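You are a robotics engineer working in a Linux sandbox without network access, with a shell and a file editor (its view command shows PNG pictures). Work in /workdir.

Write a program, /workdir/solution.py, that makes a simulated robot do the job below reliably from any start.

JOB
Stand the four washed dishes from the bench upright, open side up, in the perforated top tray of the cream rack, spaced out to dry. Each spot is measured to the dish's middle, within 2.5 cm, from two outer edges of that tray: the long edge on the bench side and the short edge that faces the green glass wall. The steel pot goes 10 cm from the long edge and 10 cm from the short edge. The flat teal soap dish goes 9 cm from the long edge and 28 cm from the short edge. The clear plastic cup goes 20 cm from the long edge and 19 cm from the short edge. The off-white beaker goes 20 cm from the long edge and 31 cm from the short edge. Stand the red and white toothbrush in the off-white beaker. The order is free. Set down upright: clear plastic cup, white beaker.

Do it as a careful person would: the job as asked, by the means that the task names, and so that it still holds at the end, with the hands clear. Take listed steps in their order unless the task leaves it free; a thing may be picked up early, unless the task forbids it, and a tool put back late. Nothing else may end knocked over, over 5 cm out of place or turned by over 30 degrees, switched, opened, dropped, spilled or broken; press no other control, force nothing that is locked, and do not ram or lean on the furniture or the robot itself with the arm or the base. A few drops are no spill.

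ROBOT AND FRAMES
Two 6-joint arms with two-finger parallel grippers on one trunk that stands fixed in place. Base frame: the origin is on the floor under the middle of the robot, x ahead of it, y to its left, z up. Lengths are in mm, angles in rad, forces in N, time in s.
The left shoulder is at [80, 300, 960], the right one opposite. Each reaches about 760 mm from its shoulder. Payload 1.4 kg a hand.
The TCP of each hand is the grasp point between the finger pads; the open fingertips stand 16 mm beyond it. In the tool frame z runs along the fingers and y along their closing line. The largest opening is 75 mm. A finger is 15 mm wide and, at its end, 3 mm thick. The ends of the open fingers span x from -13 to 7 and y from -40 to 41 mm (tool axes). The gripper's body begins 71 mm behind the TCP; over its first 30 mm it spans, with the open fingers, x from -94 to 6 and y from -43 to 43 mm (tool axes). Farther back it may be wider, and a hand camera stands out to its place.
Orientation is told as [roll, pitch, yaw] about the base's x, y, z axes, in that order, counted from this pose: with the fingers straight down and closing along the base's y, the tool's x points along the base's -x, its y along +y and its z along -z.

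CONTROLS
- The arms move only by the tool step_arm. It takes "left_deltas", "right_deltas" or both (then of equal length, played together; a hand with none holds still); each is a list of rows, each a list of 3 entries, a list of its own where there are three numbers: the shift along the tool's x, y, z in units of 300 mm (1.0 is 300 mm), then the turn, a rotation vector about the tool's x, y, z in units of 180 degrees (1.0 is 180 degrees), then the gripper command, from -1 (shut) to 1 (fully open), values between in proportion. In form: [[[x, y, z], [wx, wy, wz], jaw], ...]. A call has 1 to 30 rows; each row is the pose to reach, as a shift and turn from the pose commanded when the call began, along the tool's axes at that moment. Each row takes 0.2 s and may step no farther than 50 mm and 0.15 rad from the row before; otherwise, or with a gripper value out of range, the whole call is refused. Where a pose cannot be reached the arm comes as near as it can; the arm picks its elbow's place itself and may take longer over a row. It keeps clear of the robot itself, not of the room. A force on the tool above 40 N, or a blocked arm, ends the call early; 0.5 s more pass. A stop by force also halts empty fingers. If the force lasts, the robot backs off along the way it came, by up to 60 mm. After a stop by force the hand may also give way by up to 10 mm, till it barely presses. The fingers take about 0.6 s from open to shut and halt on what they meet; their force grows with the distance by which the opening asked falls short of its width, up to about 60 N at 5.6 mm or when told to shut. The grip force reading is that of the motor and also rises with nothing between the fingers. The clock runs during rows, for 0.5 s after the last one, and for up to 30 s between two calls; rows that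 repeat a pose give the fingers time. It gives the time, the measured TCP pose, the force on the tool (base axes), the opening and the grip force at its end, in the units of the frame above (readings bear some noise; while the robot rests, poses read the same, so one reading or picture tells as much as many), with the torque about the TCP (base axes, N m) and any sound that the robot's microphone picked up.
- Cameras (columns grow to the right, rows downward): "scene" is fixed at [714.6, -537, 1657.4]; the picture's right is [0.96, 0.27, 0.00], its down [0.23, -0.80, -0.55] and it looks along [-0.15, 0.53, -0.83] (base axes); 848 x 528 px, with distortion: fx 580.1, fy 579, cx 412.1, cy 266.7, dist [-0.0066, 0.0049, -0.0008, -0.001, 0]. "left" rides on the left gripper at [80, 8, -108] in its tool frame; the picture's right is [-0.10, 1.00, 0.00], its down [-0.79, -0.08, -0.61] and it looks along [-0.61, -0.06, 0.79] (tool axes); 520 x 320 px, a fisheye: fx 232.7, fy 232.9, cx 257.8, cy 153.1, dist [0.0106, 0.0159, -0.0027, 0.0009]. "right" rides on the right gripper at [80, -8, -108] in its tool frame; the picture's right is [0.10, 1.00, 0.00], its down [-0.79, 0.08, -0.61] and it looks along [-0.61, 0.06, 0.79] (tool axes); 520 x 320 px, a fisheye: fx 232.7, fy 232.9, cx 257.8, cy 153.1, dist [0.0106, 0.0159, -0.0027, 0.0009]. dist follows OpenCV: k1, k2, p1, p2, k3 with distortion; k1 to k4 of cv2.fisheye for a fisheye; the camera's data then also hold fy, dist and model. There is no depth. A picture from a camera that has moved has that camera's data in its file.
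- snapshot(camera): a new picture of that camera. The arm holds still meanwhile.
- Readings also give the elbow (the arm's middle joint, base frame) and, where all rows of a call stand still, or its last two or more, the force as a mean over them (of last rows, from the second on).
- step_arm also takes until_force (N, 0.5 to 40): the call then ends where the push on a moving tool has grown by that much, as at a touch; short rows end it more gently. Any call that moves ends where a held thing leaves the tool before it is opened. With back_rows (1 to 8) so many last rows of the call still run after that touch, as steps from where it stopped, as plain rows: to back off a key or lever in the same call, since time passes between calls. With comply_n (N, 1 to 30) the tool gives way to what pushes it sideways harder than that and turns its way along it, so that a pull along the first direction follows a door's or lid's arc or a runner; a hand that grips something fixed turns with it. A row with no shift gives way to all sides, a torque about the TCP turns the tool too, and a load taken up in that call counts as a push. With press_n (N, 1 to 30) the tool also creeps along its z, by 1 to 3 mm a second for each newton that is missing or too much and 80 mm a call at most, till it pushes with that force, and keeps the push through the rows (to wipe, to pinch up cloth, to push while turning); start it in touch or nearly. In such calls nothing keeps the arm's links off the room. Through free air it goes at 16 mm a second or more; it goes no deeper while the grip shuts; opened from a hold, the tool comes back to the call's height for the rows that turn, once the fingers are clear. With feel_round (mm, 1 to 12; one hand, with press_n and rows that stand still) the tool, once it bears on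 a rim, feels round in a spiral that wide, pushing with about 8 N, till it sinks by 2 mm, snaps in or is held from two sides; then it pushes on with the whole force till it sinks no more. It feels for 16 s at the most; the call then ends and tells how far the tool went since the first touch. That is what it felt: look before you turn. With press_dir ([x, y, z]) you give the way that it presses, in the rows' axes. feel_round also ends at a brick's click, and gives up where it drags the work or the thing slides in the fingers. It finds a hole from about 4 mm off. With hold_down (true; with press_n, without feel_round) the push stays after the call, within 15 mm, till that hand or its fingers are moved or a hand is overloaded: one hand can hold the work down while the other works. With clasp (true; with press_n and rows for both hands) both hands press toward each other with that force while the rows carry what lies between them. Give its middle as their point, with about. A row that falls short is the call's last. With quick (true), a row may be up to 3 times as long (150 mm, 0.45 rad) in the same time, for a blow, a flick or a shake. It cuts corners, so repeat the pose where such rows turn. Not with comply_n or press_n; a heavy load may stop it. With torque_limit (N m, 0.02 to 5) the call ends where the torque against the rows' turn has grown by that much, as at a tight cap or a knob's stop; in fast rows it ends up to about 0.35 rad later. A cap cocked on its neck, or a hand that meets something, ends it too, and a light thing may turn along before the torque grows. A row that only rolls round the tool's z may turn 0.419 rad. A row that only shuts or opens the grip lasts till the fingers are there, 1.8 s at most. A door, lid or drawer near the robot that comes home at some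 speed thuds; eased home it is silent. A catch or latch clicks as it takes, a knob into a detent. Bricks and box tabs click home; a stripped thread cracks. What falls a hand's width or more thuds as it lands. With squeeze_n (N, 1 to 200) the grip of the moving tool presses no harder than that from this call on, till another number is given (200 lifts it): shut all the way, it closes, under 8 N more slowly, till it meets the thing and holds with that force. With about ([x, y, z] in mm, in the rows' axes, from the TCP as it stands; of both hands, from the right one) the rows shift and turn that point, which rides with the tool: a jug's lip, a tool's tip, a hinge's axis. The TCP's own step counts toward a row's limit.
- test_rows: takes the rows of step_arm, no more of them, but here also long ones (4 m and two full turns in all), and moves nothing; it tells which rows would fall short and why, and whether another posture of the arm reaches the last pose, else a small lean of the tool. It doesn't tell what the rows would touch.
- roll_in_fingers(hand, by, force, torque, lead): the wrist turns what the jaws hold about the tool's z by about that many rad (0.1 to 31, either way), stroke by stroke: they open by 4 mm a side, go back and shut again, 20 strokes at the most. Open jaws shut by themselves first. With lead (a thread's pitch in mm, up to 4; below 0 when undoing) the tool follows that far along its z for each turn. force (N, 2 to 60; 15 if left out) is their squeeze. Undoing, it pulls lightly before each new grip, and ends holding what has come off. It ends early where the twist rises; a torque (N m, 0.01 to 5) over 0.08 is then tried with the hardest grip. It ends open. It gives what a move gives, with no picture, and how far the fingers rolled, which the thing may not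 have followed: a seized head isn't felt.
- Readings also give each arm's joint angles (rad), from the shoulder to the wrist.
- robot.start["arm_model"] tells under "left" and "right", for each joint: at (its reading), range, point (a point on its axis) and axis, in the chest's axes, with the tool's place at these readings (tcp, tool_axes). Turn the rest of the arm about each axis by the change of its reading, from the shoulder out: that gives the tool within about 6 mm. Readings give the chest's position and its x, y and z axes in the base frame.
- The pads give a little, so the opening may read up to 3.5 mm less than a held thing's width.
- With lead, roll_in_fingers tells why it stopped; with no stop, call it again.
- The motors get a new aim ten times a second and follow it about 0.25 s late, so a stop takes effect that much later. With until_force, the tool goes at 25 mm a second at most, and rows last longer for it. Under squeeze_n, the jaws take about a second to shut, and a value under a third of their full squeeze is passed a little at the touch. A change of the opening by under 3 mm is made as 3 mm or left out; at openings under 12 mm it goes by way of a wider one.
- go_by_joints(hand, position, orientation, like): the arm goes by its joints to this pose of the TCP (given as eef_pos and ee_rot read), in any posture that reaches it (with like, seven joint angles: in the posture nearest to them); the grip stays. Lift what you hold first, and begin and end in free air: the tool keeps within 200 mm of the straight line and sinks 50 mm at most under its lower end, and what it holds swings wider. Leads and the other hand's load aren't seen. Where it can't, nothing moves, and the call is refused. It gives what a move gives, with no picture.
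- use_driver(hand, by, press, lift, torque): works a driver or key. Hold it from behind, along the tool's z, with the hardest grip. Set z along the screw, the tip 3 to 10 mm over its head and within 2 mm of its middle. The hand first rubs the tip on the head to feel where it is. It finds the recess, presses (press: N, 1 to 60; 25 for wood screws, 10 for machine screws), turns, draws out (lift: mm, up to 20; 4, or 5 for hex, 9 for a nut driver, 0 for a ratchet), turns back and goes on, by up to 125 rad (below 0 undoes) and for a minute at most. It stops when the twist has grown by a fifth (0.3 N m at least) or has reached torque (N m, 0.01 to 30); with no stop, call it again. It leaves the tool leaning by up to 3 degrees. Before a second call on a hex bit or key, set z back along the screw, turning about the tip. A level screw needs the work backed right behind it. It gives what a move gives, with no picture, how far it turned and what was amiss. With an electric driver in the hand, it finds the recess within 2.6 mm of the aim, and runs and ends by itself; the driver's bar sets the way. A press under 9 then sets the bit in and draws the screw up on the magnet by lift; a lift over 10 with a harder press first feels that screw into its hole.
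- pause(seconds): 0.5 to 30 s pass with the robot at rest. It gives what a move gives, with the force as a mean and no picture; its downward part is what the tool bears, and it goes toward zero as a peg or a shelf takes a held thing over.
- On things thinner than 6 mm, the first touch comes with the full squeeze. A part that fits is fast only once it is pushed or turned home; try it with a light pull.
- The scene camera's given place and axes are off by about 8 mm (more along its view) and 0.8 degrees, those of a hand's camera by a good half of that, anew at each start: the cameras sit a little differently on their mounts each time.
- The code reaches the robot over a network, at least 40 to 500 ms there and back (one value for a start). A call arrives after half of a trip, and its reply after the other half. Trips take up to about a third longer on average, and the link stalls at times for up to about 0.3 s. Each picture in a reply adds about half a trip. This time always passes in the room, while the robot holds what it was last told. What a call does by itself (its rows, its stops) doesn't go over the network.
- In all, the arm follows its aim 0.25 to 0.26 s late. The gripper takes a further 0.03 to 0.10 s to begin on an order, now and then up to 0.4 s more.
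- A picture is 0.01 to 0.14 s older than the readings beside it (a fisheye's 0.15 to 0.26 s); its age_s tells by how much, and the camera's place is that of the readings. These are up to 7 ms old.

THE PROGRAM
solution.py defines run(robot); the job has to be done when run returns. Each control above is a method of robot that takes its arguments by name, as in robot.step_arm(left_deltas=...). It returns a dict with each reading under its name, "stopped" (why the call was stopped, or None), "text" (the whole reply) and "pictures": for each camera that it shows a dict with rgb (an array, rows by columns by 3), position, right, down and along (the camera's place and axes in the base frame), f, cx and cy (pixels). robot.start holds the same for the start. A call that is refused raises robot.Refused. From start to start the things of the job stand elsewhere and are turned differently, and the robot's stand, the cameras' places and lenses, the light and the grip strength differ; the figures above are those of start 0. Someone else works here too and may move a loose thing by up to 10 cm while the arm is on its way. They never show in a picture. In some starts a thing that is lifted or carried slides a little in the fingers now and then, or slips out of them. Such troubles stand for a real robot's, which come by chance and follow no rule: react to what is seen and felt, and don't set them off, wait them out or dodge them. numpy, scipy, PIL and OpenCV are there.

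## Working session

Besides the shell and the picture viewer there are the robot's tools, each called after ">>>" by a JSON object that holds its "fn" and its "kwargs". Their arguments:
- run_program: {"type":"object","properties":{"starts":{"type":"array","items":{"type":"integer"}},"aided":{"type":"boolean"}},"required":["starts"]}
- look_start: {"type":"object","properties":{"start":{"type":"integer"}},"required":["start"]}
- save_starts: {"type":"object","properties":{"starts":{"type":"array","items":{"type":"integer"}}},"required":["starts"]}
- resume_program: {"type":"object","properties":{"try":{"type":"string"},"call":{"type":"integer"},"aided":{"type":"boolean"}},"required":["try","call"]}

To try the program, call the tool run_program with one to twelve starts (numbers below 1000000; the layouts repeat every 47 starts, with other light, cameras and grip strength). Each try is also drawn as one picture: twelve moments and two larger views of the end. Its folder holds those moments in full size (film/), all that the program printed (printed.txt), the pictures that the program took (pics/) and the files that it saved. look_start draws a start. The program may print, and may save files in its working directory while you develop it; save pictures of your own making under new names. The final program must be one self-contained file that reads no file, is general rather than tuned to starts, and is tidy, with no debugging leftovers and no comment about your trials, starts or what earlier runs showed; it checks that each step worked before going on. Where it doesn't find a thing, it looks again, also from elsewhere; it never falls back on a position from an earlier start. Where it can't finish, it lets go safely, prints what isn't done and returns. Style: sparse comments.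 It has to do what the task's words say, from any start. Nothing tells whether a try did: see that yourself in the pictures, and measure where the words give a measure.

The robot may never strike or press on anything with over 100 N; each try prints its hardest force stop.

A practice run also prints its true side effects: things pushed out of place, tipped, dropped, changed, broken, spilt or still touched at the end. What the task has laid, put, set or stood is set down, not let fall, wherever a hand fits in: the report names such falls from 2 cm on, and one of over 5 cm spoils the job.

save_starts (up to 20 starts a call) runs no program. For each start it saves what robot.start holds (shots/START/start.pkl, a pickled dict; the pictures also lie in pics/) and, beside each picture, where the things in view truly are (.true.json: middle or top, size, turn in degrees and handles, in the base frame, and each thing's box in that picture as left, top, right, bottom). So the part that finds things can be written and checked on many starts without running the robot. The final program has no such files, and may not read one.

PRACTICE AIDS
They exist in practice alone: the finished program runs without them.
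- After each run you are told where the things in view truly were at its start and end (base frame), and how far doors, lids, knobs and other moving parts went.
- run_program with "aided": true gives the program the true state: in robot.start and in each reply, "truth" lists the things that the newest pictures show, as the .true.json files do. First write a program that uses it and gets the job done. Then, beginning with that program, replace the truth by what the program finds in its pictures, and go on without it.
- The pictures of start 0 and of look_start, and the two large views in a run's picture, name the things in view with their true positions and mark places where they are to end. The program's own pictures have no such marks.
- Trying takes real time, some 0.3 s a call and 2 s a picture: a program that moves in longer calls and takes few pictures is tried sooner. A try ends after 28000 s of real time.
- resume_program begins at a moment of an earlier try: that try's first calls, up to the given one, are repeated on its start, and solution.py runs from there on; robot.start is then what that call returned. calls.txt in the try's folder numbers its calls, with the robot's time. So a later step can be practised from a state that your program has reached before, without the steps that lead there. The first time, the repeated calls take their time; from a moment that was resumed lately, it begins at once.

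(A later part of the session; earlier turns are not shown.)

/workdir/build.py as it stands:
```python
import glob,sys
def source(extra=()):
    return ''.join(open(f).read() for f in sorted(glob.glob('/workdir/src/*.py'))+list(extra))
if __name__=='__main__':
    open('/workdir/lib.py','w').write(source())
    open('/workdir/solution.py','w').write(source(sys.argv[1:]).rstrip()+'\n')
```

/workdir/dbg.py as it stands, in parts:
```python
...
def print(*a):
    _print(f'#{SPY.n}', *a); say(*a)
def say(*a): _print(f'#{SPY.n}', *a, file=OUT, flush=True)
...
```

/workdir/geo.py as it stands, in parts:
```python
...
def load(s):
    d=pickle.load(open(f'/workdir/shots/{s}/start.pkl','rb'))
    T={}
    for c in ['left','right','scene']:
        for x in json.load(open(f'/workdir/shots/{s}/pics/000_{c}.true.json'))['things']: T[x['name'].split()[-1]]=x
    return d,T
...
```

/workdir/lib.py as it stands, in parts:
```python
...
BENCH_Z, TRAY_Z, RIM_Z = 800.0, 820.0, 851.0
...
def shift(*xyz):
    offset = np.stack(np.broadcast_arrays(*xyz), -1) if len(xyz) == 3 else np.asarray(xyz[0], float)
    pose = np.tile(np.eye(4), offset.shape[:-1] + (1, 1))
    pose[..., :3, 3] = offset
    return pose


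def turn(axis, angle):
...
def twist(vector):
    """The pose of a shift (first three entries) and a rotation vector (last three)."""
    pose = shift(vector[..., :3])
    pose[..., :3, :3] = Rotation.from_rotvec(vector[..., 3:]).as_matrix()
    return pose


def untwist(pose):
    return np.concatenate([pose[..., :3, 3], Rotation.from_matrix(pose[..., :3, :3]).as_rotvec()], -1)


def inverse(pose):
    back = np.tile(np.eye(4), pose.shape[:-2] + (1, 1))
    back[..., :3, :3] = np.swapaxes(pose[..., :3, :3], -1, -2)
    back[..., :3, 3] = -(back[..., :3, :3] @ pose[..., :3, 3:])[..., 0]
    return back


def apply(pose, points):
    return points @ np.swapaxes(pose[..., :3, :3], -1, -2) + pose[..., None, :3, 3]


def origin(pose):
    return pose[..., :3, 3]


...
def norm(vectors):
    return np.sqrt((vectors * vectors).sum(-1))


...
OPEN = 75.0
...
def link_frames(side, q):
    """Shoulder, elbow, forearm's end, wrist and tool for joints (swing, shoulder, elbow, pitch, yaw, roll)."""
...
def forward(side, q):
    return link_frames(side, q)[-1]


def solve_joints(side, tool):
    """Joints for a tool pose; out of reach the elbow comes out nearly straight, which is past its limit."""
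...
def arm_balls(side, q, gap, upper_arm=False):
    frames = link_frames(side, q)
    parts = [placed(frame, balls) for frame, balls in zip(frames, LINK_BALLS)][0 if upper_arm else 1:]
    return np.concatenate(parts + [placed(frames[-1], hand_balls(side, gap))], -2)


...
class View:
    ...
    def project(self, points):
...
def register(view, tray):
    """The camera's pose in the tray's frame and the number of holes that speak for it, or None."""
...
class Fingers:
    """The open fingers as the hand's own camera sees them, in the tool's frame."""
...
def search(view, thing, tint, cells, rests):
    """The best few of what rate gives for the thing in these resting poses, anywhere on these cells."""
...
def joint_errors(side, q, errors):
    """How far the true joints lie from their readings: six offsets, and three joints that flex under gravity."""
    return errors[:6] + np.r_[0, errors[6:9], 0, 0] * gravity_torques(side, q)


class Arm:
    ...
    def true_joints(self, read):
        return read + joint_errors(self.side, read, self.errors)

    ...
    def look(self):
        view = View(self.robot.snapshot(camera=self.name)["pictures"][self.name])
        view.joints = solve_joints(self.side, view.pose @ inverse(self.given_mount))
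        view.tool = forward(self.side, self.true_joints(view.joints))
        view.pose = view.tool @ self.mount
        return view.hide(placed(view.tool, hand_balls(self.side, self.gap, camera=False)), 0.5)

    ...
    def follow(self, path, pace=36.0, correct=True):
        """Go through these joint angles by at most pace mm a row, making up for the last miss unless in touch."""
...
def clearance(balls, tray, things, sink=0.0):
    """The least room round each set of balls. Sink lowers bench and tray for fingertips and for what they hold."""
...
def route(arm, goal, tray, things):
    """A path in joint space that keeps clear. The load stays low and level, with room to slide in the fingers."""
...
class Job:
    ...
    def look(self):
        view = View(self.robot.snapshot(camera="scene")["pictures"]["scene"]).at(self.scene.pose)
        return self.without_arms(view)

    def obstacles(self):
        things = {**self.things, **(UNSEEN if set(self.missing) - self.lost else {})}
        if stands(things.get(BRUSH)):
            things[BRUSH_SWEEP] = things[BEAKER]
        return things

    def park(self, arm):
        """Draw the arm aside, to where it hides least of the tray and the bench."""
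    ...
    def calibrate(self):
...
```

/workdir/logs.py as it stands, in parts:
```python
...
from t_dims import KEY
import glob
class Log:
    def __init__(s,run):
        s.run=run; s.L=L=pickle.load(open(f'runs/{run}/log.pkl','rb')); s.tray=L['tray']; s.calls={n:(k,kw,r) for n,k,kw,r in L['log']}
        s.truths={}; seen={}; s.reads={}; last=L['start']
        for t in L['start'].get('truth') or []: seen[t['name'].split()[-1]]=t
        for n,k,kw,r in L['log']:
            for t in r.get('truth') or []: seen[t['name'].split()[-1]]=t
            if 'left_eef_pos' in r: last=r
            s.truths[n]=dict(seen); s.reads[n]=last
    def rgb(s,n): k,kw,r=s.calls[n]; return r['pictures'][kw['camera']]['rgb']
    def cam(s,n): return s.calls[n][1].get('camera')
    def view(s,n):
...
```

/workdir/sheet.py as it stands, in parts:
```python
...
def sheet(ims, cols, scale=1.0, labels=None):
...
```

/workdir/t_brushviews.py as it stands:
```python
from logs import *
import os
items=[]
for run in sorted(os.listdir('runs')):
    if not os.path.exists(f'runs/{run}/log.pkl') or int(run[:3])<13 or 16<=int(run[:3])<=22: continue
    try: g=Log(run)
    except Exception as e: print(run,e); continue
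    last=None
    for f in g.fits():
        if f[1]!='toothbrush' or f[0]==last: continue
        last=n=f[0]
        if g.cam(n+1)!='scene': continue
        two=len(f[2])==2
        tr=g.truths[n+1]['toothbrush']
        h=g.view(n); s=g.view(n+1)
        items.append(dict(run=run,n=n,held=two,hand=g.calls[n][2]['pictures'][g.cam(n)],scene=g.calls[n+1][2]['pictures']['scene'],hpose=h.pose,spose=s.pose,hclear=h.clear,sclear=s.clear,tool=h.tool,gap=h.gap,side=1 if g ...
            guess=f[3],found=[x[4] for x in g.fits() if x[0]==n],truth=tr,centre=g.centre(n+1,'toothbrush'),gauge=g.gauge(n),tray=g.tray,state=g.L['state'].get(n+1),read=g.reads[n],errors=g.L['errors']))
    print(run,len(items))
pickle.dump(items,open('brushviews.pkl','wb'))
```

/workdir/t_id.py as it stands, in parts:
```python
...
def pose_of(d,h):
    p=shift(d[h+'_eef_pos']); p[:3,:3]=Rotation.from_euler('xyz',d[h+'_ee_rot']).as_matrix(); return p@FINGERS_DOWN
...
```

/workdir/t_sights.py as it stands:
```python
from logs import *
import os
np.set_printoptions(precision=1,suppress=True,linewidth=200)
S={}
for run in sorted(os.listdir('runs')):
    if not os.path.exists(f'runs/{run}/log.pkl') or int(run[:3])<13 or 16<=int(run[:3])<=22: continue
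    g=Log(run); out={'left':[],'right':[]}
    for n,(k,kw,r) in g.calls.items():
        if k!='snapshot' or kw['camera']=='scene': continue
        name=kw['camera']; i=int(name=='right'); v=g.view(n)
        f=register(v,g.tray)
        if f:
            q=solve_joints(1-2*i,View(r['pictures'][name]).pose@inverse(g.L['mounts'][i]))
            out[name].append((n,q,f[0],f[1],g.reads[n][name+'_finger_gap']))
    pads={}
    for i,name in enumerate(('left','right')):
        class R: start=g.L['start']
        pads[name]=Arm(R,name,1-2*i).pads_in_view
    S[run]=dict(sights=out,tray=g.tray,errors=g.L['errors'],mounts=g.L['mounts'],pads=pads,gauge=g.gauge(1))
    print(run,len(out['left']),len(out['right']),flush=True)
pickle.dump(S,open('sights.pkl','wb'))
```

```bash
cd /workdir && python3 - <<'E'
import re
s=open('logs.py').read()
s=s.replace("s.calls={n:(k,kw,r) for n,k,kw,r in L['log']}","s.calls={n:(k,kw,r) for n,k,kw,r in L['log']}\n        m=re.search(r'CAL \\d+s \\[([^\\]]*)\\] (\\S+)',open(f'runs/{run}/dbg.txt').read())\n        if m:\n            t=shift(np.array(m[1].split(),float))@turn(Z,np.radians(float(m[2])))\n            if norm(origin(t)-origin(s.tray))>.3: s.tray=t").replace("import glob","import glob,re")
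open('logs.py','w').write(s)
E
python3 t_brushviews.py >/dev/null; python3 t_far.py | head -14; python3 t_sights.py >/dev/null; cat > t_s3.py <<'E'
from logs import *
np.set_printoptions(precision=1,suppress=True,linewidth=200)
S=pickle.load(open('sights.pkl','rb')); F=pickle.load(open('far.pkl','rb'))
for run,name in (('023_start2360','right'),('023_start2654','right'),('014_start1052','left')):
    s=S[run]; i=int(name=='right'); side=1-2*i; e=s['errors'][i]; G=inverse(s['gauge'])
    print(run,name,np.degrees(e[:6]),e[6:9]*1000,e[9:12],np.degrees(e[12:]),'gauge',untwist(s['gauge'])*[1,1,1,57,57,57])
    for n,q,seen,votes,gap in s['sights'][name][:9]:
        true=G@s['tray']@seen@inverse(s['mounts'][i]@twist(e[9:])); read=forward(side,q)
        print('  ',n,np.degrees(q),'true-read',origin(true)-origin(read),np.degrees(Rotation.from_matrix(true[:3,:3]@read[:3,:3].T).as_rotvec()),'at',origin(read))
    for r in F:
        if r[0]==run[9:] and r[4]==side and r[12][0]>520:
            q=r[5]; est=G@forward(side,q+joint_errors(side,q,e)); rad=np.array([np.cos(q[0]),np.sin(q[0]),0]); err=r[8]*rad+r[9]*np.cross([0,0,1],rad)+[0,0,r[10]]
            print('  far',r[1],r[2],np.degrees(q),'model-read',origin(est)-r[12],'true-read',origin(est)-err-r[12],'at',r[12])
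E
python3 t_s3.py
```

```text
2654 289 pot 2 -1 [ 17.3  67.3  25.5  53.4   6.1 -16.8] offs [ 0.5 -0.4  0.1  4.  -1.3 -0.3] err [ 22.2 -14.7  -2.7] F [8.8, 3.4, -1.5]
2360 78 cup 2 -1 [ 20.9  69.6  22.   54.2 -15.   26.1] offs [-2.5  0.5  0.1  4.7 -2.2  0. ] err [18.3  1.8  4.2] F [-4.5, -1.4, -0.6]
2654 77 cup 2 -1 [ 22.7  68.2  29.4  37.3  19.7 -18.7] offs [ 0.5 -0.4  0.1  4.  -1.3 -0.3] err [ 11.9 -15.1   6.3] F [9.6, 3.7, -1.4]
2360 72 cup 1 -1 [ 22.   59.9  42.7  40.4 -16.1  27.8] offs [-2.5  0.5  0.1  4.7 -2.2  0. ] err [10.9 -2.   0.5] F [-13.1, -5.1, -1.0]
1052 48 dish 2 1 [-6.3 67.3 32.  47.1 -8.7 79.5] offs [-1.1  1.2 -0.3  3.6  3.   3.4] err [10.4  9.1  7.2] F [3.5, -0.7, -2.1]
105 171 pot 2 -1 [  4.3  62.6  40.5  42.4  21.1 -37.5] offs [-0.6 -0.4  0.5  2.3  0.3  2. ] err [ 8.9 -0.6 -1.2] F [6.0, 1.0, -3.7]
24 214 pot 2 -1 [  7.6  58.7  53.9  26.1  25.  -32.1] offs [-0.2 -0.2 -0.5 -0.8  0.3  3.1] err [ 8.2  1.9 -0.6] F [7.3, 1.0, -4.1]
2411 39 dish 1 1 [ -3.5  61.4  38.4  62.5 -18.1  85.8] offs [ 0.3 -1.  -0.  -3.3 -0.9  1.4] err [-7.2  0.4  4.8] F [-13.8, 0.7, -1.9]
1005 115 beaker 2 1 [-18.4  62.4  37.4  33.9 -17.2  10.2] offs [-1.1  1.1 -0.3  3.6  3.   4.1] err [ 7.1  6.2 -0.1] F [12.1, -4.0, -0.6]
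1052 102 beaker 2 1 [-18.5  65.7  32.8  36.2 -17.1  11.3] offs [-1.1  1.2 -0.3  3.6  3.   3.4] err [  6.9   8.2 -12. ] F [7.5, -1.3, -2.3]
2360 69 cup 1 -1 [ 22.7  53.1  50.4  39.9 -16.4  28.3] offs [-2.5  0.5  0.1  4.7 -2.2  0. ] err [6.9 1.  0. ] F [-0.7, -0.4, 0.5]
2411 42 dish 1 1 [ -4.3  62.   41.4  59.  -18.1  85.2] offs [ 0.3 -1.  -0.  -3.3 -0.9  1.4] err [-6.7 -1.   3.2] F [7.1, 0.6, 1.7]
2654 70 cup 1 -1 [ 21.8  60.   49.6  24.1  20.9 -20.1] offs [ 0.5 -0.4  0.1  4.  -1.3 -0.3] err [ 6.7 -2.1  3.4] F [-9.8, -3.2, -1.1]
60 48 dish 2 1 [-11.1  68.3  37.1  30.7  -1.   77.5] offs [ 0.5  0.9 -0.5  4.  -0.4  2.7] err [ 6.2 11.6  5.8] F [14.1, -3.3, -1.5]
023_start2360 right [-2.5  0.5  0.1  4.7 -2.2  0. ] [0.4 1.5 1.2] [ 0.9 -3.5 10.4] [-0.   0.3 -0. ] gauge [-3.   2.9  0.   0.   0.  -3.1]
   21 [40.4  6.  88.7 59.3  2.  -0.5] true-read [  5.5 -14.4 -10.1] [-5.6  3.2 -0.7] at [ 332.5  -61.1 1027.3]
   23 [  8.6 -30.4 144.8  26.9  36.6  95.1] true-read [  8.2  -0.8 -19.7] [-2.5  5.2 -0.8] at [ 287.7 -129.7 1001.8]
   25 [ 65.9 -27.9 134.4  21.5 -24.4 -45. ] true-read [ 15.4 -15.5 -18.7] [-6.4  1.  -0.9] at [ 269.9  -68.9 1026. ]
   27 [-4.8 27.2 88.3 72.1 57.3 39.6] true-read [ 8.6  4.8 -2.6] [-1.5  5.5  0.5] at [ 407.2 -173.7 1009.1]
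   29 [ 63.   37.8  57.4  72.5 -25.  -45. ] true-read [ 13.4 -15.1  -6.8] [-7.3  0.4 -0.4] at [349.8  53.  992.9]
   31 [ 49.8 -16.5 117.3  48.9 -24.2  76.4] true-read [  8.2 -15.7 -15.4] [-5.9  2.4 -0.4] at [ 282.6  -81.4 1010.8]
   33 [  7.  -12.7 114.   39.4  36.9   8.8] true-read [  3.6  -0.8 -13.9] [-2.4  5.5 -1. ] at [ 353.7 -157.9 1043.6]
   82 [ 45.4  -2.8 129.   13.2  -0.2   5.5] true-read [ 10.  -17.6 -17.1] [-5.9  3.2 -1.2] at [312.2 -38.6 916.3]
   140 [ 72.8  19.2  82.6  60.  -44.6 -99. ] true-read [ 17.  -11.  -10.7] [-6.9 -0.1 -0.4] at [ 324.    54.  1066.2]
  far 69 cup [ 22.7  53.1  50.4  39.9 -16.4  28.3] model-read [ -0.5  -8.  -19.1] true-read [ -6.5 -11.6 -19.1] at [619.2 -95.1 904. ]
  far 72 cup [ 22.   59.9  42.7  40.4 -16.1  27.8] model-read [ -0.9  -7.7 -19.7] true-read [-11.7  -9.9 -20.1] at [638.7 -94.1 882.9]
  far 78 cup [ 20.9  69.6  22.   54.2 -15.   26.1] model-read [ -0.9  -7.2 -18.7] true-read [-17.4 -15.5 -22.9] at [ 644.1 -102.5  884.7]
023_start2654 right [ 0.5 -0.4  0.1  4.  -1.3 -0.3] [0.3 1.1 1.1] [-0.1 -1.8 -3.4] [0.5 0.1 0. ] gauge [-14.5   0.6   0.    0.    0.   -0.1]
   21 [35.8 14.8 84.8 56.1  3.7 -4.4] true-read [ -0.4 -11.8  -3.5] [-3.4  2.4  0.4] at [378.7 -61.1 997. ]
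   23 [ 35.8 -24.9 141.9   5.3  23.8 -96. ] true-read [  6.2  -8.  -16.3] [-3.1  2.8 -0.4] at [ 338.8  -66.  1015.9]
   25 [ 12.4 -10.7 127.6  27.1  27.8  77.4] true-read [ 2.  -3.3 -9.7] [-1.9  3.6  0.2] at [ 354.4 -117.1  993.7]
   27 [54.4 43.9 47.3 71.  -4.7 -1.6] true-read [  3.8 -15.2  -1.1] [-4.3  1.2  0.6] at [351.7  82.1 963. ]
   29 [ 56.8  -5.3 113.1  23.7 -13.7 -47.1] true-read [  6.4 -13.2 -10.2] [-4.3  1.5 -0.1] at [ 337.1   -5.5 1031.4]
   31 [ 66.6  24.9  86.6  62.5 -36.6 -79.2] true-read [  7.9 -11.1   2.3] [-4.5  0.1  0.6] at [338.6   6.4 984.1]
   33 [ 44.4   3.5 108.3  28.8   6.4  93.7] true-read [  3.5 -10.5 -12.1] [-3.9  1.9  0.2] at [ 328.4   50.1 1008.6]
   176 [  77.    38.4   49.2   71.6  -31.1 -104.5] true-read [  8.5 -13.8  -4.7] [-4.7 -0.6  0.4] at [ 293.4  164.9 1059.7]
   184 [  77.2   34.5   73.    47.3  -35.  -103. ] true-read [  9.6 -12.4  -6.3] [-5.  -0.6  0.2] at [300.3 167.6 997.8]
  far 67 cup [ 20.9  54.   57.   23.2  20.9 -20.8] model-read [ -0.2  -3.8 -10.7] true-read [ -2.8  -5.3 -12.4] at [626.2 -35.4 889.6]
  far 70 cup [ 21.8  60.   49.6  24.1  20.9 -20.1] model-read [ -0.1  -3.8 -10.9] true-read [ -7.   -4.3 -14.3] at [638.1 -19.8 874.2]
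  far 77 cup [ 22.7  68.2  29.4  37.3  19.7 -18.7] model-read [  0.   -3.9 -10.5] true-read [-16.8   5.5 -16.8] at [646.2  -9.1 889.4]
  far 279 pot [ 18.3  54.1  49.2  42.1   5.7 -16.1] model-read [-2.2 -4.2 -7.1] true-read [-5.4 -1.5 -6.3] at [ 617.2 -111.4  895.2]
  far 282 pot [ 17.8  58.7  45.9  41.3   5.9 -16.6] model-read [-2.2 -4.  -6.9] true-read [-8.8  1.8 -5.9] at [ 627.6 -113.1  869.9]
  far 289 pot [ 17.3  67.3  25.5  53.4   6.1 -16.8] model-read [-2.  -3.6 -6.8] true-read [-27.6   3.8  -4. ] at [ 641.1 -113.8  886.1]
014_start1052 left [-1.1  1.2 -0.3  3.6  3.   3.4] [-1.   1.1  0.9] [ 0.5  0.5 -5.2] [-0.1  0.   0.3] gauge [-12.   -0.5   0.    0.    0.   -0. ]
   6 [-46.9  10.6  83.6  53.5  -5.6 -15.4] true-read [  4.6  13.2 -11.7] [ 6.2 -0.6 -2.3] at [ 318.7  -17.9 1037.2]
   8 [-24.6  -8.5 136.3   1.7 -42.7 -74.5] true-read [  7.8   1.4 -21.3] [ 4.6  0.2 -0.7] at [ 302.8   30.4 1002.5]
   10 [-66.1  -8.6 126.8   9.2  31.6  56.1] true-read [  8.5   9.  -10.3] [ 7.7 -1.1 -0.8] at [ 316.2   13.3 1019.2]
   12 [-21.2  42.8  45.7  72.2 -41.7 -62. ] true-read [ -3.8   2.1 -13.2] [ 4.1  0.4 -2.6] at [ 457.1   -4.1 1050.9]
   14 [-44.3  40.8  50.5  71.   -9.4  90.4] true-read [ 2.9  9.5 -8.3] [ 5.8  0.3 -3. ] at [439.  -47.5 981.1]
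   16 [-51.7  -5.  119.4  21.5  13.4 -85.4] true-read [  6.5  12.8 -18.8] [ 7.1 -0.2 -1.6] at [313.2 -27.3 997.9]
   18 [-61.1  34.3  62.5  72.2  28.2 -46. ] true-read [ 8.2 14.5 -1.8] [ 7.   0.  -3.1] at [314.5 -55.5 971.9]
   52 [-44.1  25.   94.8  38.7   0.9  42.4] true-read [ 5.6 12.1 -5.4] [ 6.2  0.6 -2.8] at [392.2  23.1 894.5]
  far 39 dish [-6.5 54.4 55.4 35.3 -9.3 80. ] model-read [ -0.4   0.1 -11.5] true-read [ -2.4  -4.5 -14.2] at [677.5 246.  882.4]
  far 42 dish [-6.2 59.9 49.6 35.8 -9.5 80.6] model-read [ -0.5  -0.2 -11.4] true-read [ -5.3  -7.4 -15.4] at [690.9 246.5 861.8]
  far 48 dish [-6.3 67.3 32.  47.1 -8.7 79.5] model-read [ -0.5  -0.3 -10.8] true-read [-11.9  -8.3 -18. ] at [701.6 247.1 872.2]
  far 93 beaker [-17.4  50.7  59.3  23.1 -18.1  12.4] model-read [  0.8   3.9 -16. ] true-read [ -0.9   5.1 -13.3] at [636.3  74.7 908.3]
  far 96 beaker [-17.9  57.1  51.7  23.2 -17.8  11.7] model-read [  0.8   3.6 -16. ] true-read [ -4.2   3.2 -15.4] at [654.5  63.2 891.2]
  far 102 beaker [-18.5  65.7  32.8  36.2 -17.1  11.3] model-read [  0.4   3.7 -15.2] true-read [-8.8 -1.9 -3.2] at [662.4  56.1 895.6]Exception ignored on flushing sys.stdout:
BrokenPipeError: [Errno 32] Broken pipe
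```

```bash
cd /workdir && cat > t_s4.py <<'E'
from logs import *
ims=[];lab=[]
for run,ns in (('023_start2654',(160,163,173,290)),('023_start2360',(124,127,137,79))):
    g=Log(run)
    for n in ns:
        v=g.view(n); h=g.view(n-1); sc=4
        im=cv2.resize(g.rgb(n)[...,::-1],None,fx=sc,fy=sc,interpolation=cv2.INTER_CUBIC)
        def P(p): return ((v.project(p)+.5)*sc-.5).round().astype(np.int32)
        for s in (1,-1):
            c=(Fingers.corners-[0,OPEN/2-h.gap/2,0])*[1,s,1]
            cv2.polylines(im,[P(apply(h.tool,c))],False,(0,255,0),1)
        cv2.polylines(im,[P(apply(h.tool,np.array([(6,-45,-62),(6,45,-62),(-94,45,-62),(-94,-45,-62)],float)))],True,(0,255,255),1)
        c=P(apply(h.tool,np.array([[-20,0,-30.]])))[0]
        ims.append(cv2.getRectSubPix(im,(460,460),tuple(map(float,c)))); lab.append(f'{run[9:]}#{n}')
        print(run,n,{k:t['centre'] for k,t in g.truths[n].items() if k in('pot','cup','toothbrush')},g.reads[n]['right_eef_pos'],g.reads[n]['right_elbow'])
cv2.imwrite('v/a.png',sheet(ims,4,labels=lab))
E
python3 t_s4.py
```

```text
023_start2654 160 {'pot': [678.0, -160.0, 826.0], 'cup': [327.0, 50.0, 855.0], 'toothbrush': [641.0, -16.0, 805.0]} [583.2, -37.2, 873.4] [268.9, -195.0, 1115.0]
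023_start2654 163 {'pot': [678.0, -160.0, 826.0], 'cup': [327.0, 50.0, 855.0], 'toothbrush': [641.0, -16.0, 805.0]} [595.5, -26.0, 856.4] [282.1, -183.9, 1089.2]
023_start2654 173 {'pot': [678.0, -160.0, 826.0], 'cup': [327.0, 50.0, 855.0], 'toothbrush': [634.0, -19.0, 843.0]} [607.3, -29.3, 867.8] [297.1, -180.9, 1058.0]
023_start2654 290 {'pot': [660.0, -158.0, 861.0], 'cup': [328.0, 50.0, 855.0], 'toothbrush': [348.0, 177.0, 904.0]} [641.1, -113.8, 886.1] [310.9, -222.0, 1061.9]
023_start2360 124 {'pot': [678.0, -260.0, 826.0], 'cup': [324.0, -48.0, 855.0], 'toothbrush': [665.0, -47.0, 805.0]} [596.6, -37.3, 884.0] [270.0, -189.2, 1110.0]
023_start2360 127 {'pot': [678.0, -260.0, 826.0], 'cup': [324.0, -48.0, 855.0], 'toothbrush': [665.0, -47.0, 805.0]} [610.8, -34.4, 865.7] [283.0, -183.8, 1087.0]
023_start2360 137 {'pot': [678.0, -260.0, 826.0], 'cup': [324.0, -48.0, 855.0], 'toothbrush': [652.0, -59.0, 837.0]} [619.8, -43.7, 873.9] [304.1, -180.0, 1038.0]
023_start2360 79 {'pot': [678.0, -260.0, 826.0], 'cup': [632.0, -119.0, 862.0], 'toothbrush': [665.0, -47.0, 805.0]} [644.1, -102.5, 884.7] [309.8, -203.9, 1050.9]
```

View /workdir/v/a.png

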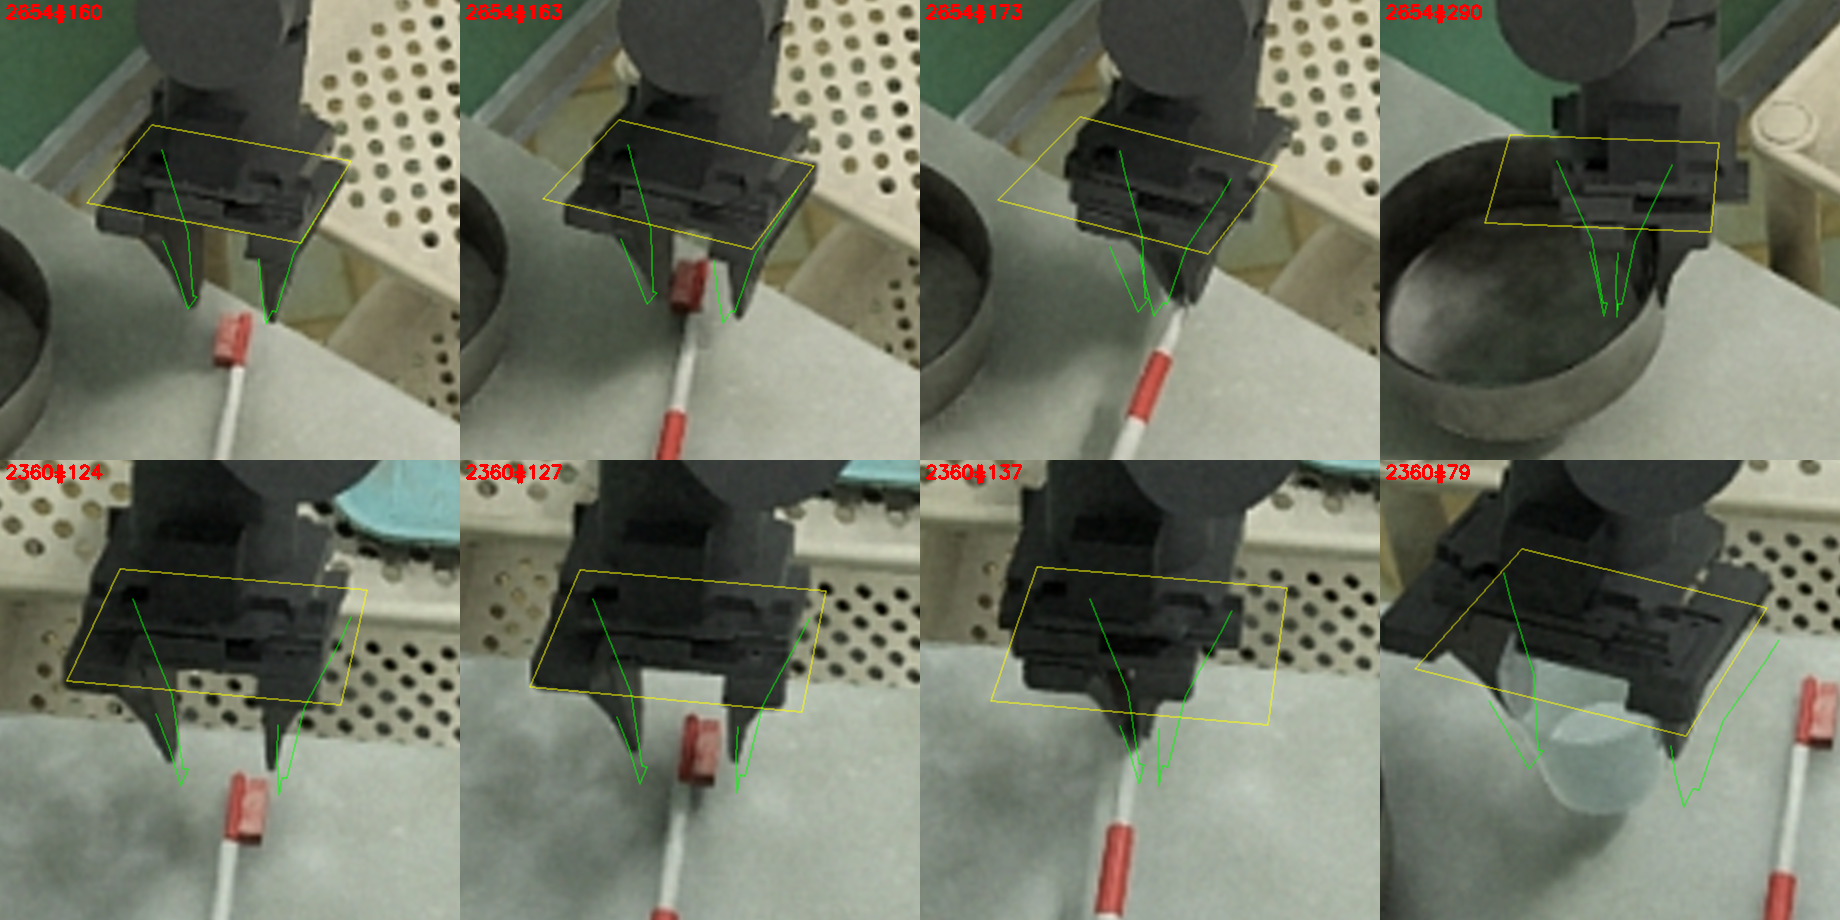

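```bash
cd /workdir && cat > t_s5.py <<'E'
from logs import *
np.set_printoptions(precision=1,suppress=True,linewidth=200)
ims=[];lab=[]
for run,ns in (('023_start2654',(160,173,281,290)),('023_start2360',(124,79))):
    g=Log(run)
    for n in ns:
        if g.cam(n)!='scene': n-=1
        v=g.view(n); h=g.view(n-1); sc=2.2
        im=cv2.resize((255*(g.rgb(n)[...,::-1]/255)**.7).astype(np.uint8),None,fx=sc,fy=sc,interpolation=cv2.INTER_CUBIC)
        def P(p): return ((v.project(p)+.5)*sc-.5).round().astype(np.int32)
        q=solve_joints(-1,pose_of(g.reads[n],'right')); t=q+joint_errors(-1,q,g.L['errors'][1]); fr=link_frames(-1,t)
        pts=np.array([origin(fr[0]),origin(fr[1]),origin(fr[1]@shift(60,0,60)),origin(fr[2]),origin(fr[3]),origin(fr[4]@shift(-44,0,0)),origin(fr[4])])
        cv2.polylines(im,[P(pts)],False,(0,255,0),1)
        for f in fr[:3]: cv2.polylines(im,[P(apply(f,np.array([[0,-35,0],[0,35,0.]])))],False,(0,255,255),1)
        a=np.linspace(0,6.3,30); w=fr[2]@shift(74,0,0)
        cv2.polylines(im,[P(apply(w,np.c_[30*np.cos(a),30*np.sin(a),0*a+75]))],False,(0,0,255),1)
        c=P(pts).mean(0)
        ims.append(cv2.getRectSubPix(im,(560,800),tuple(map(float,c)))); lab.append(f'{run[9:]}#{n}'); print(n,np.degrees(q))
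cv2.imwrite('v/a.png',sheet(ims,3,labels=lab))
E
python3 t_s5.py
```

```text
160 [26.8 54.1 53.9 37.5 -1.8  5.6]
173 [26.7 68.1 27.9 50.7 -3.7  9.2]
280 [ 18.3  54.1  49.2  42.1   5.7 -16.1]
290 [ 17.3  67.3  25.5  53.4   6.1 -16.8]
124 [ 27.9  55.5  49.8  39.1 -12.8  25.3]
79 [ 20.9  69.6  22.   54.2 -15.   26.1]
```

View /workdir/v/a.png

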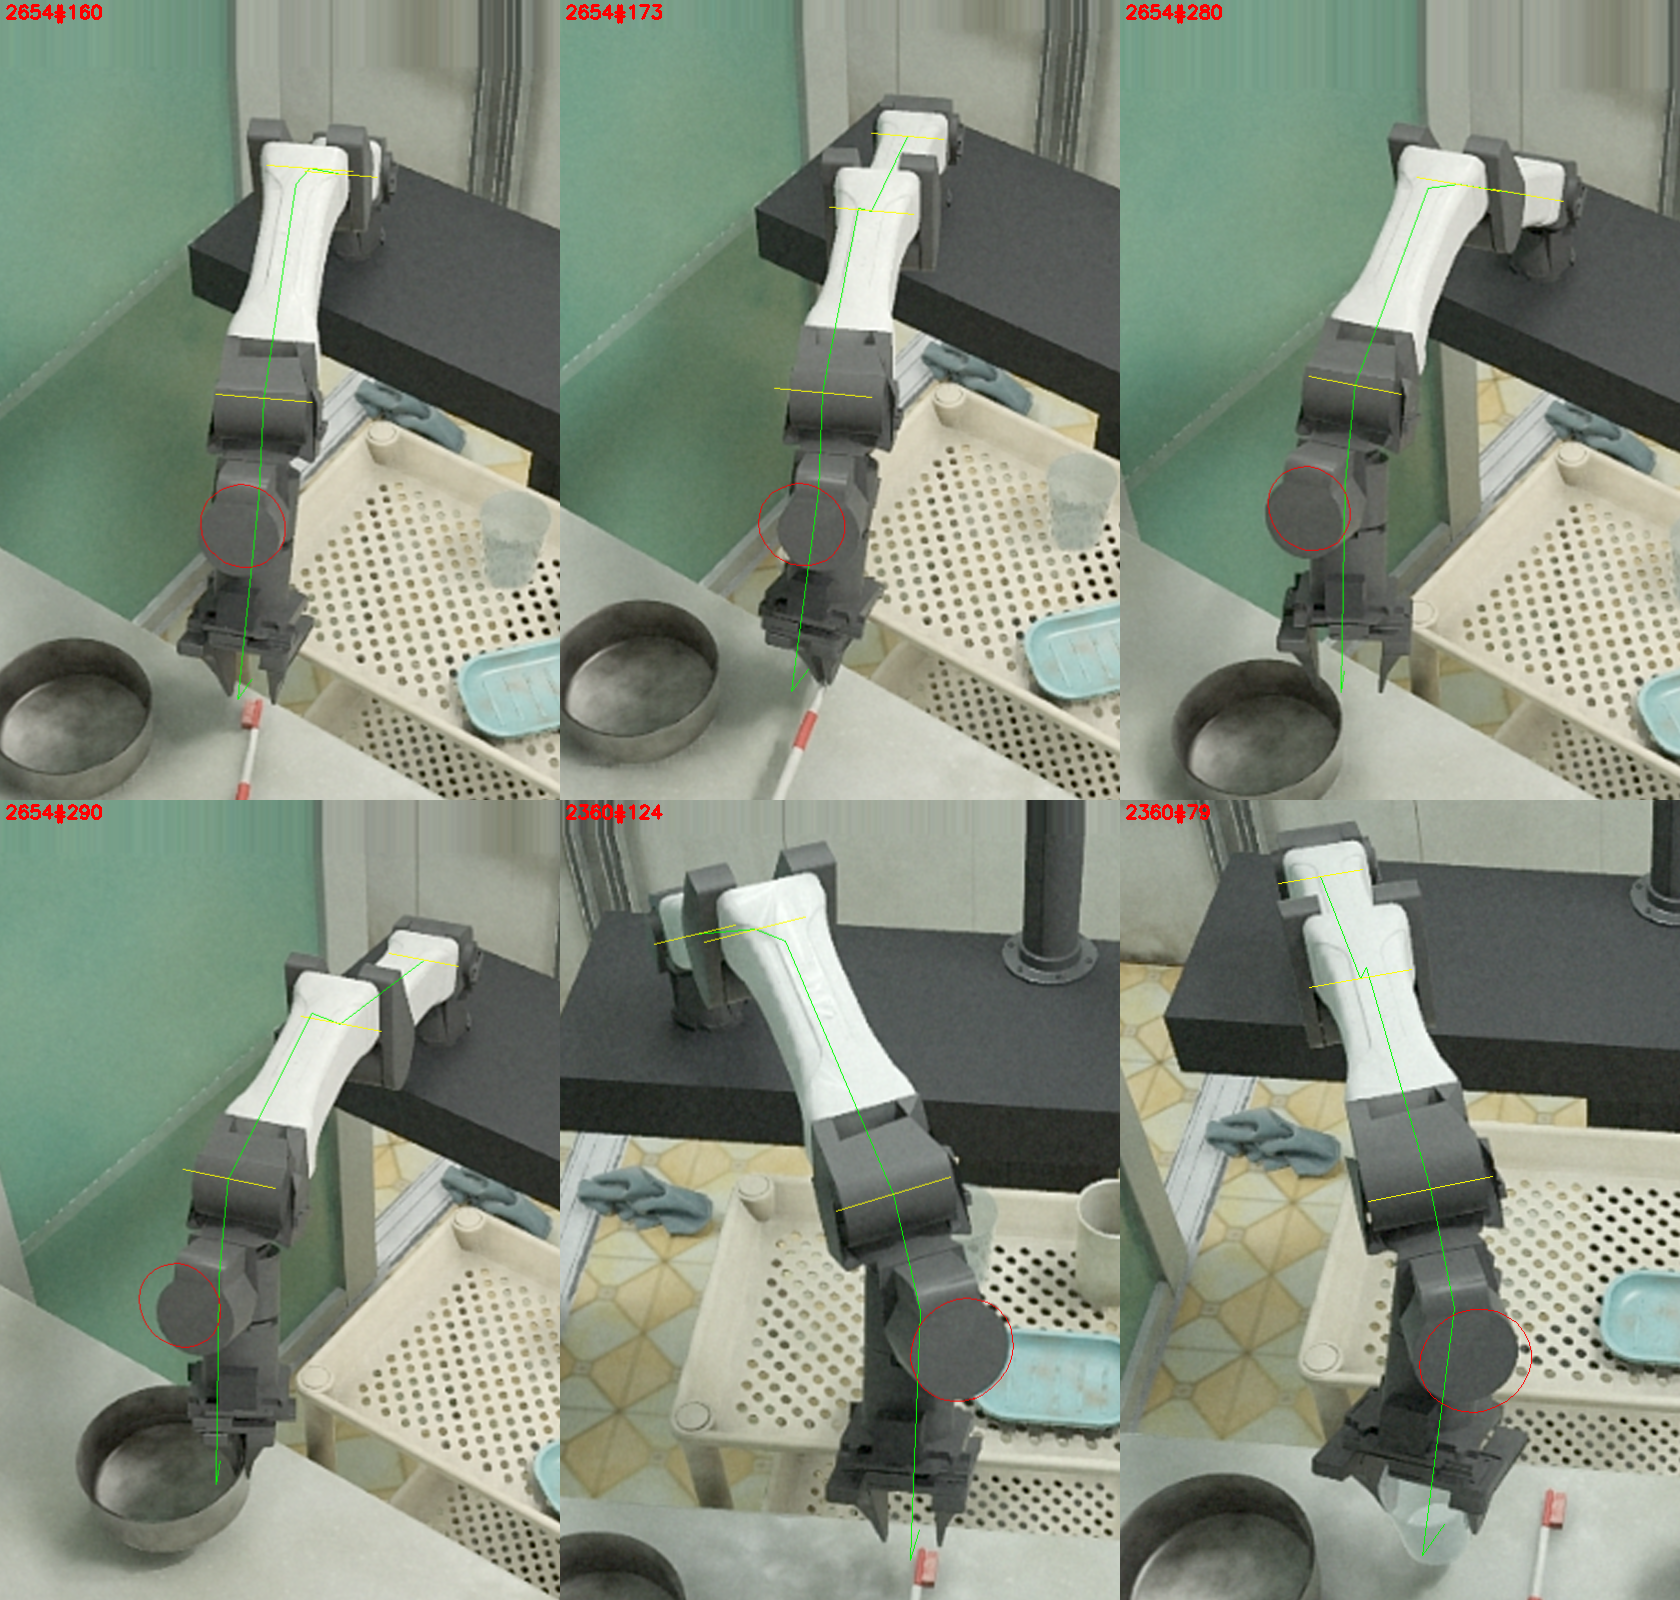

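```bash
cd /workdir; cat > x_far.py <<'E'


def _work(job):
    job.calibrate()
    out = {'left': [], 'right': []}
    for arm in job.arms:
        rnd = np.random.default_rng(2)
        q = rnd.uniform([-1.3, 0.1, 0.42, -0.2, -1.1, -1.8], [1.3, 1.3, 1.0, 1.4, 1.1, 1.8], (300000, 6))
        q[:, 2] = 0.44
        lines = []
        good = np.ones(len(q), bool)
        for d in (0, 0.25, 0.6):
            p = q + d * np.array([0, -0.5, 1, -0.5, 0, 0])
            camera = forward(arm.side, arm.true_joints(p)) @ arm.mount
            middle = origin(inverse(camera) @ job.tray); reach = norm(middle)
            good &= (middle @ [0, -0.3, 0.954] > 0.9 * reach) & (reach < 400) & (camera[:, Z, 3] - TRAY_Z > 0.6 * reach)
        q = q[good]
        q = q[clearance(arm_balls(arm.side, arm.true_joints(q), OPEN), job.tray, job.obstacles()) > 40]
        say('candidates', len(q))
        apart = norm(q - q.mean(0))
        for count in range(4):
            chosen = q[apart.argmax()]
            dist = norm((q - chosen) * [2, 2, 2, 1, 1, 0.6]); apart = np.minimum(apart, dist) if count else dist
            for d in (0.8, 0.6, 0.45, 0.3, 0.18, 0.08, 0):
                p = arm.true_joints(chosen + d * np.array([0, -0.5, 1, -0.5, 0, 0]))
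                with contextlib.suppress(Setback):
                    arm.follow(route(arm, p, job.tray, job.obstacles()))
                    view = arm.look()
                    found = register(view, job.tray)
                    say(arm.name, np.degrees(view.joints), found and (found[1], origin(view.pose) - origin(job.tray @ found[0])))
        job.park(arm)
Job.work = _work
E
python3 build.py dbg.py x_far.py
```

```text
(no output)
```

>>> {"fn": "run_program", "kwargs": {"starts": [2654,2360,1052], "aided": true}}

```text
start 2654: the program ran to its end; ended at 87 s after 35 calls; force stops 0; side effects: none; picture: runs/024_start2654/film.png
truly, at the start (base frame, mm): steel pot middle [678.0, -160.0, 826.0], turned -90.0 degrees; top rack tray top [390.0, 50.0, 820.0], turned -90.0 degrees; soap dish middle [640.0, 216.0, 808.0], turned -90.0 degrees; clear dosing cup middle [647.0, -10.0, 835.0], turned -90.0 degrees; white beaker middle [761.0, 195.0, 843.0], turned 32.0 degrees; old toothbrush middle [665.0, 53.0, 805.0], turned -90.0 degrees; green bench drawer middle [754.0, 300.0, 669.0], slid to 0.0 (shut 0.0, open 330.0); yellow bench drawer middle [754.0, -247.0, 669.0], slid to 0.0 (shut 0.0, open 330.0)
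truly, at the end (base frame, mm): steel pot middle [678.0, -160.0, 826.0], turned -90.0 degrees; top rack tray top [390.0, 50.0, 820.0], turned -90.0 degrees; soap dish middle [640.0, 216.0, 808.0], turned -90.0 degrees; clear dosing cup middle [647.0, -10.0, 835.0], turned -90.0 degrees; white beaker middle [761.0, 195.0, 843.0], turned 32.0 degrees; old toothbrush middle [665.0, 53.0, 805.0], turned -90.0 degrees
truly, parts that move: green bench drawer slides from 0 (shut) to 330 (open) mm: 0 at the start, 0 to 0 on the way, 0 at the end; yellow bench drawer slides from 0 (shut) to 330 (open) mm: 0 at the start, 0 to 0 on the way, 0 at the end
solution.py:1554: RuntimeWarning: Mean of empty slice.
  apart = norm(q - q.mean(0))
  ret = um.true_divide(
#35 Traceback (most recent call last):
  File "solution.py", line 1530, in run
    _run(SPY)
    ~~~~^^^^^
  File "solution.py", line 1457, in run
    job.work()
    ~~~~~~~~^^
  File "solution.py", line 1556, in _work
    chosen = q[apart.argmax()]
               ~~~~~~~~~~~~^^
ValueError: attempt to get argmax of an empty sequence

#35 time 102 cpu 6

start 2360: the program ran to its end; ended at 137 s after 92 calls; force stops 0; side effects: none; picture: runs/024_start2360/film.png
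truly, at the start (base frame, mm): steel pot middle [678.0, -260.0, 826.0], turned -90.0 degrees; top rack tray top [390.0, -50.0, 820.0], turned -90.0 degrees; soap dish middle [745.0, 254.0, 808.0], turned -90.0 degrees; clear dosing cup middle [647.0, -110.0, 835.0], turned -90.0 degrees; white beaker middle [628.0, 79.0, 843.0], turned 20.0 degrees; old toothbrush middle [665.0, -47.0, 805.0], turned -90.0 degrees; yellow bench drawer middle [754.0, -347.0, 669.0], slid to 0.0 (shut 0.0, open 330.0); green bench drawer middle [754.0, 200.0, 669.0], slid to 0.0 (shut 0.0, open 330.0)
truly, at the end (base frame, mm): steel pot middle [678.0, -260.0, 826.0], turned -90.0 degrees; top rack tray top [390.0, -50.0, 820.0], turned -90.0 degrees; soap dish middle [745.0, 254.0, 808.0], turned -90.0 degrees; clear dosing cup middle [647.0, -110.0, 835.0], turned -90.0 degrees; white beaker middle [628.0, 79.0, 843.0], turned 20.0 degrees; old toothbrush middle [665.0, -47.0, 805.0], turned -90.0 degrees
truly, parts that move: yellow bench drawer slides from 0 (shut) to 330 (open) mm: 0 at the start, 0 to 0 on the way, 0 at the end; green bench drawer slides from 0 (shut) to 330 (open) mm: 0 at the start, 0 to 0 on the way, 0 at the end
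solution.py:1554: RuntimeWarning: Mean of empty slice.
  apart = norm(q - q.mean(0))
  ret = um.true_divide(
#92 Traceback (most recent call last):
  File "solution.py", line 1530, in run
    _run(SPY)
    ~~~~^^^^^
  File "solution.py", line 1457, in run
    job.work()
    ~~~~~~~~^^
  File "solution.py", line 1556, in _work
    chosen = q[apart.argmax()]
               ~~~~~~~~~~~~^^
ValueError: attempt to get argmax of an empty sequence

#92 time 174 cpu 12

start 1052: the program ran to its end; ended at 118 s after 92 calls; force stops 0; side effects: none; picture: runs/024_start1052/film.png
truly, at the start (base frame, mm): steel pot middle [678.0, -260.0, 826.0], turned -90.0 degrees; top rack tray top [390.0, -50.0, 820.0], turned -90.0 degrees; soap dish middle [747.0, 241.0, 808.0], turned -90.0 degrees; clear dosing cup middle [647.0, -110.0, 835.0], turned -90.0 degrees; white beaker middle [668.0, 53.0, 843.0], turned 103.0 degrees; old toothbrush middle [665.0, -47.0, 805.0], turned -90.0 degrees; yellow bench drawer middle [754.0, -347.0, 669.0], slid to 0.0 (shut 0.0, open 330.0); green bench drawer middle [754.0, 200.0, 669.0], slid to 0.0 (shut 0.0, open 330.0)
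truly, at the end (base frame, mm): steel pot middle [678.0, -260.0, 826.0], turned -90.0 degrees; top rack tray top [390.0, -50.0, 820.0], turned -90.0 degrees; soap dish middle [747.0, 241.0, 808.0], turned -90.0 degrees; clear dosing cup middle [647.0, -110.0, 835.0], turned -90.0 degrees; white beaker middle [668.0, 53.0, 843.0], turned 103.0 degrees; old toothbrush middle [665.0, -47.0, 805.0], turned -90.0 degrees
truly, parts that move: yellow bench drawer slides from 0 (shut) to 330 (open) mm: 0 at the start, 0 to 0 on the way, 0 at the end; green bench drawer slides from 0 (shut) to 330 (open) mm: 0 at the start, 0 to 0 on the way, 0 at the end
solution.py:1554: RuntimeWarning: Mean of empty slice.
  apart = norm(q - q.mean(0))
  ret = um.true_divide(
#92 Traceback (most recent call last):
  File "solution.py", line 1530, in run
    _run(SPY)
    ~~~~^^^^^
  File "solution.py", line 1457, in run
    job.work()
    ~~~~~~~~^^
  File "solution.py", line 1556, in _work
    chosen = q[apart.argmax()]
               ~~~~~~~~~~~~^^
ValueError: attempt to get argmax of an empty sequence

#92 time 157 cpu 11
```

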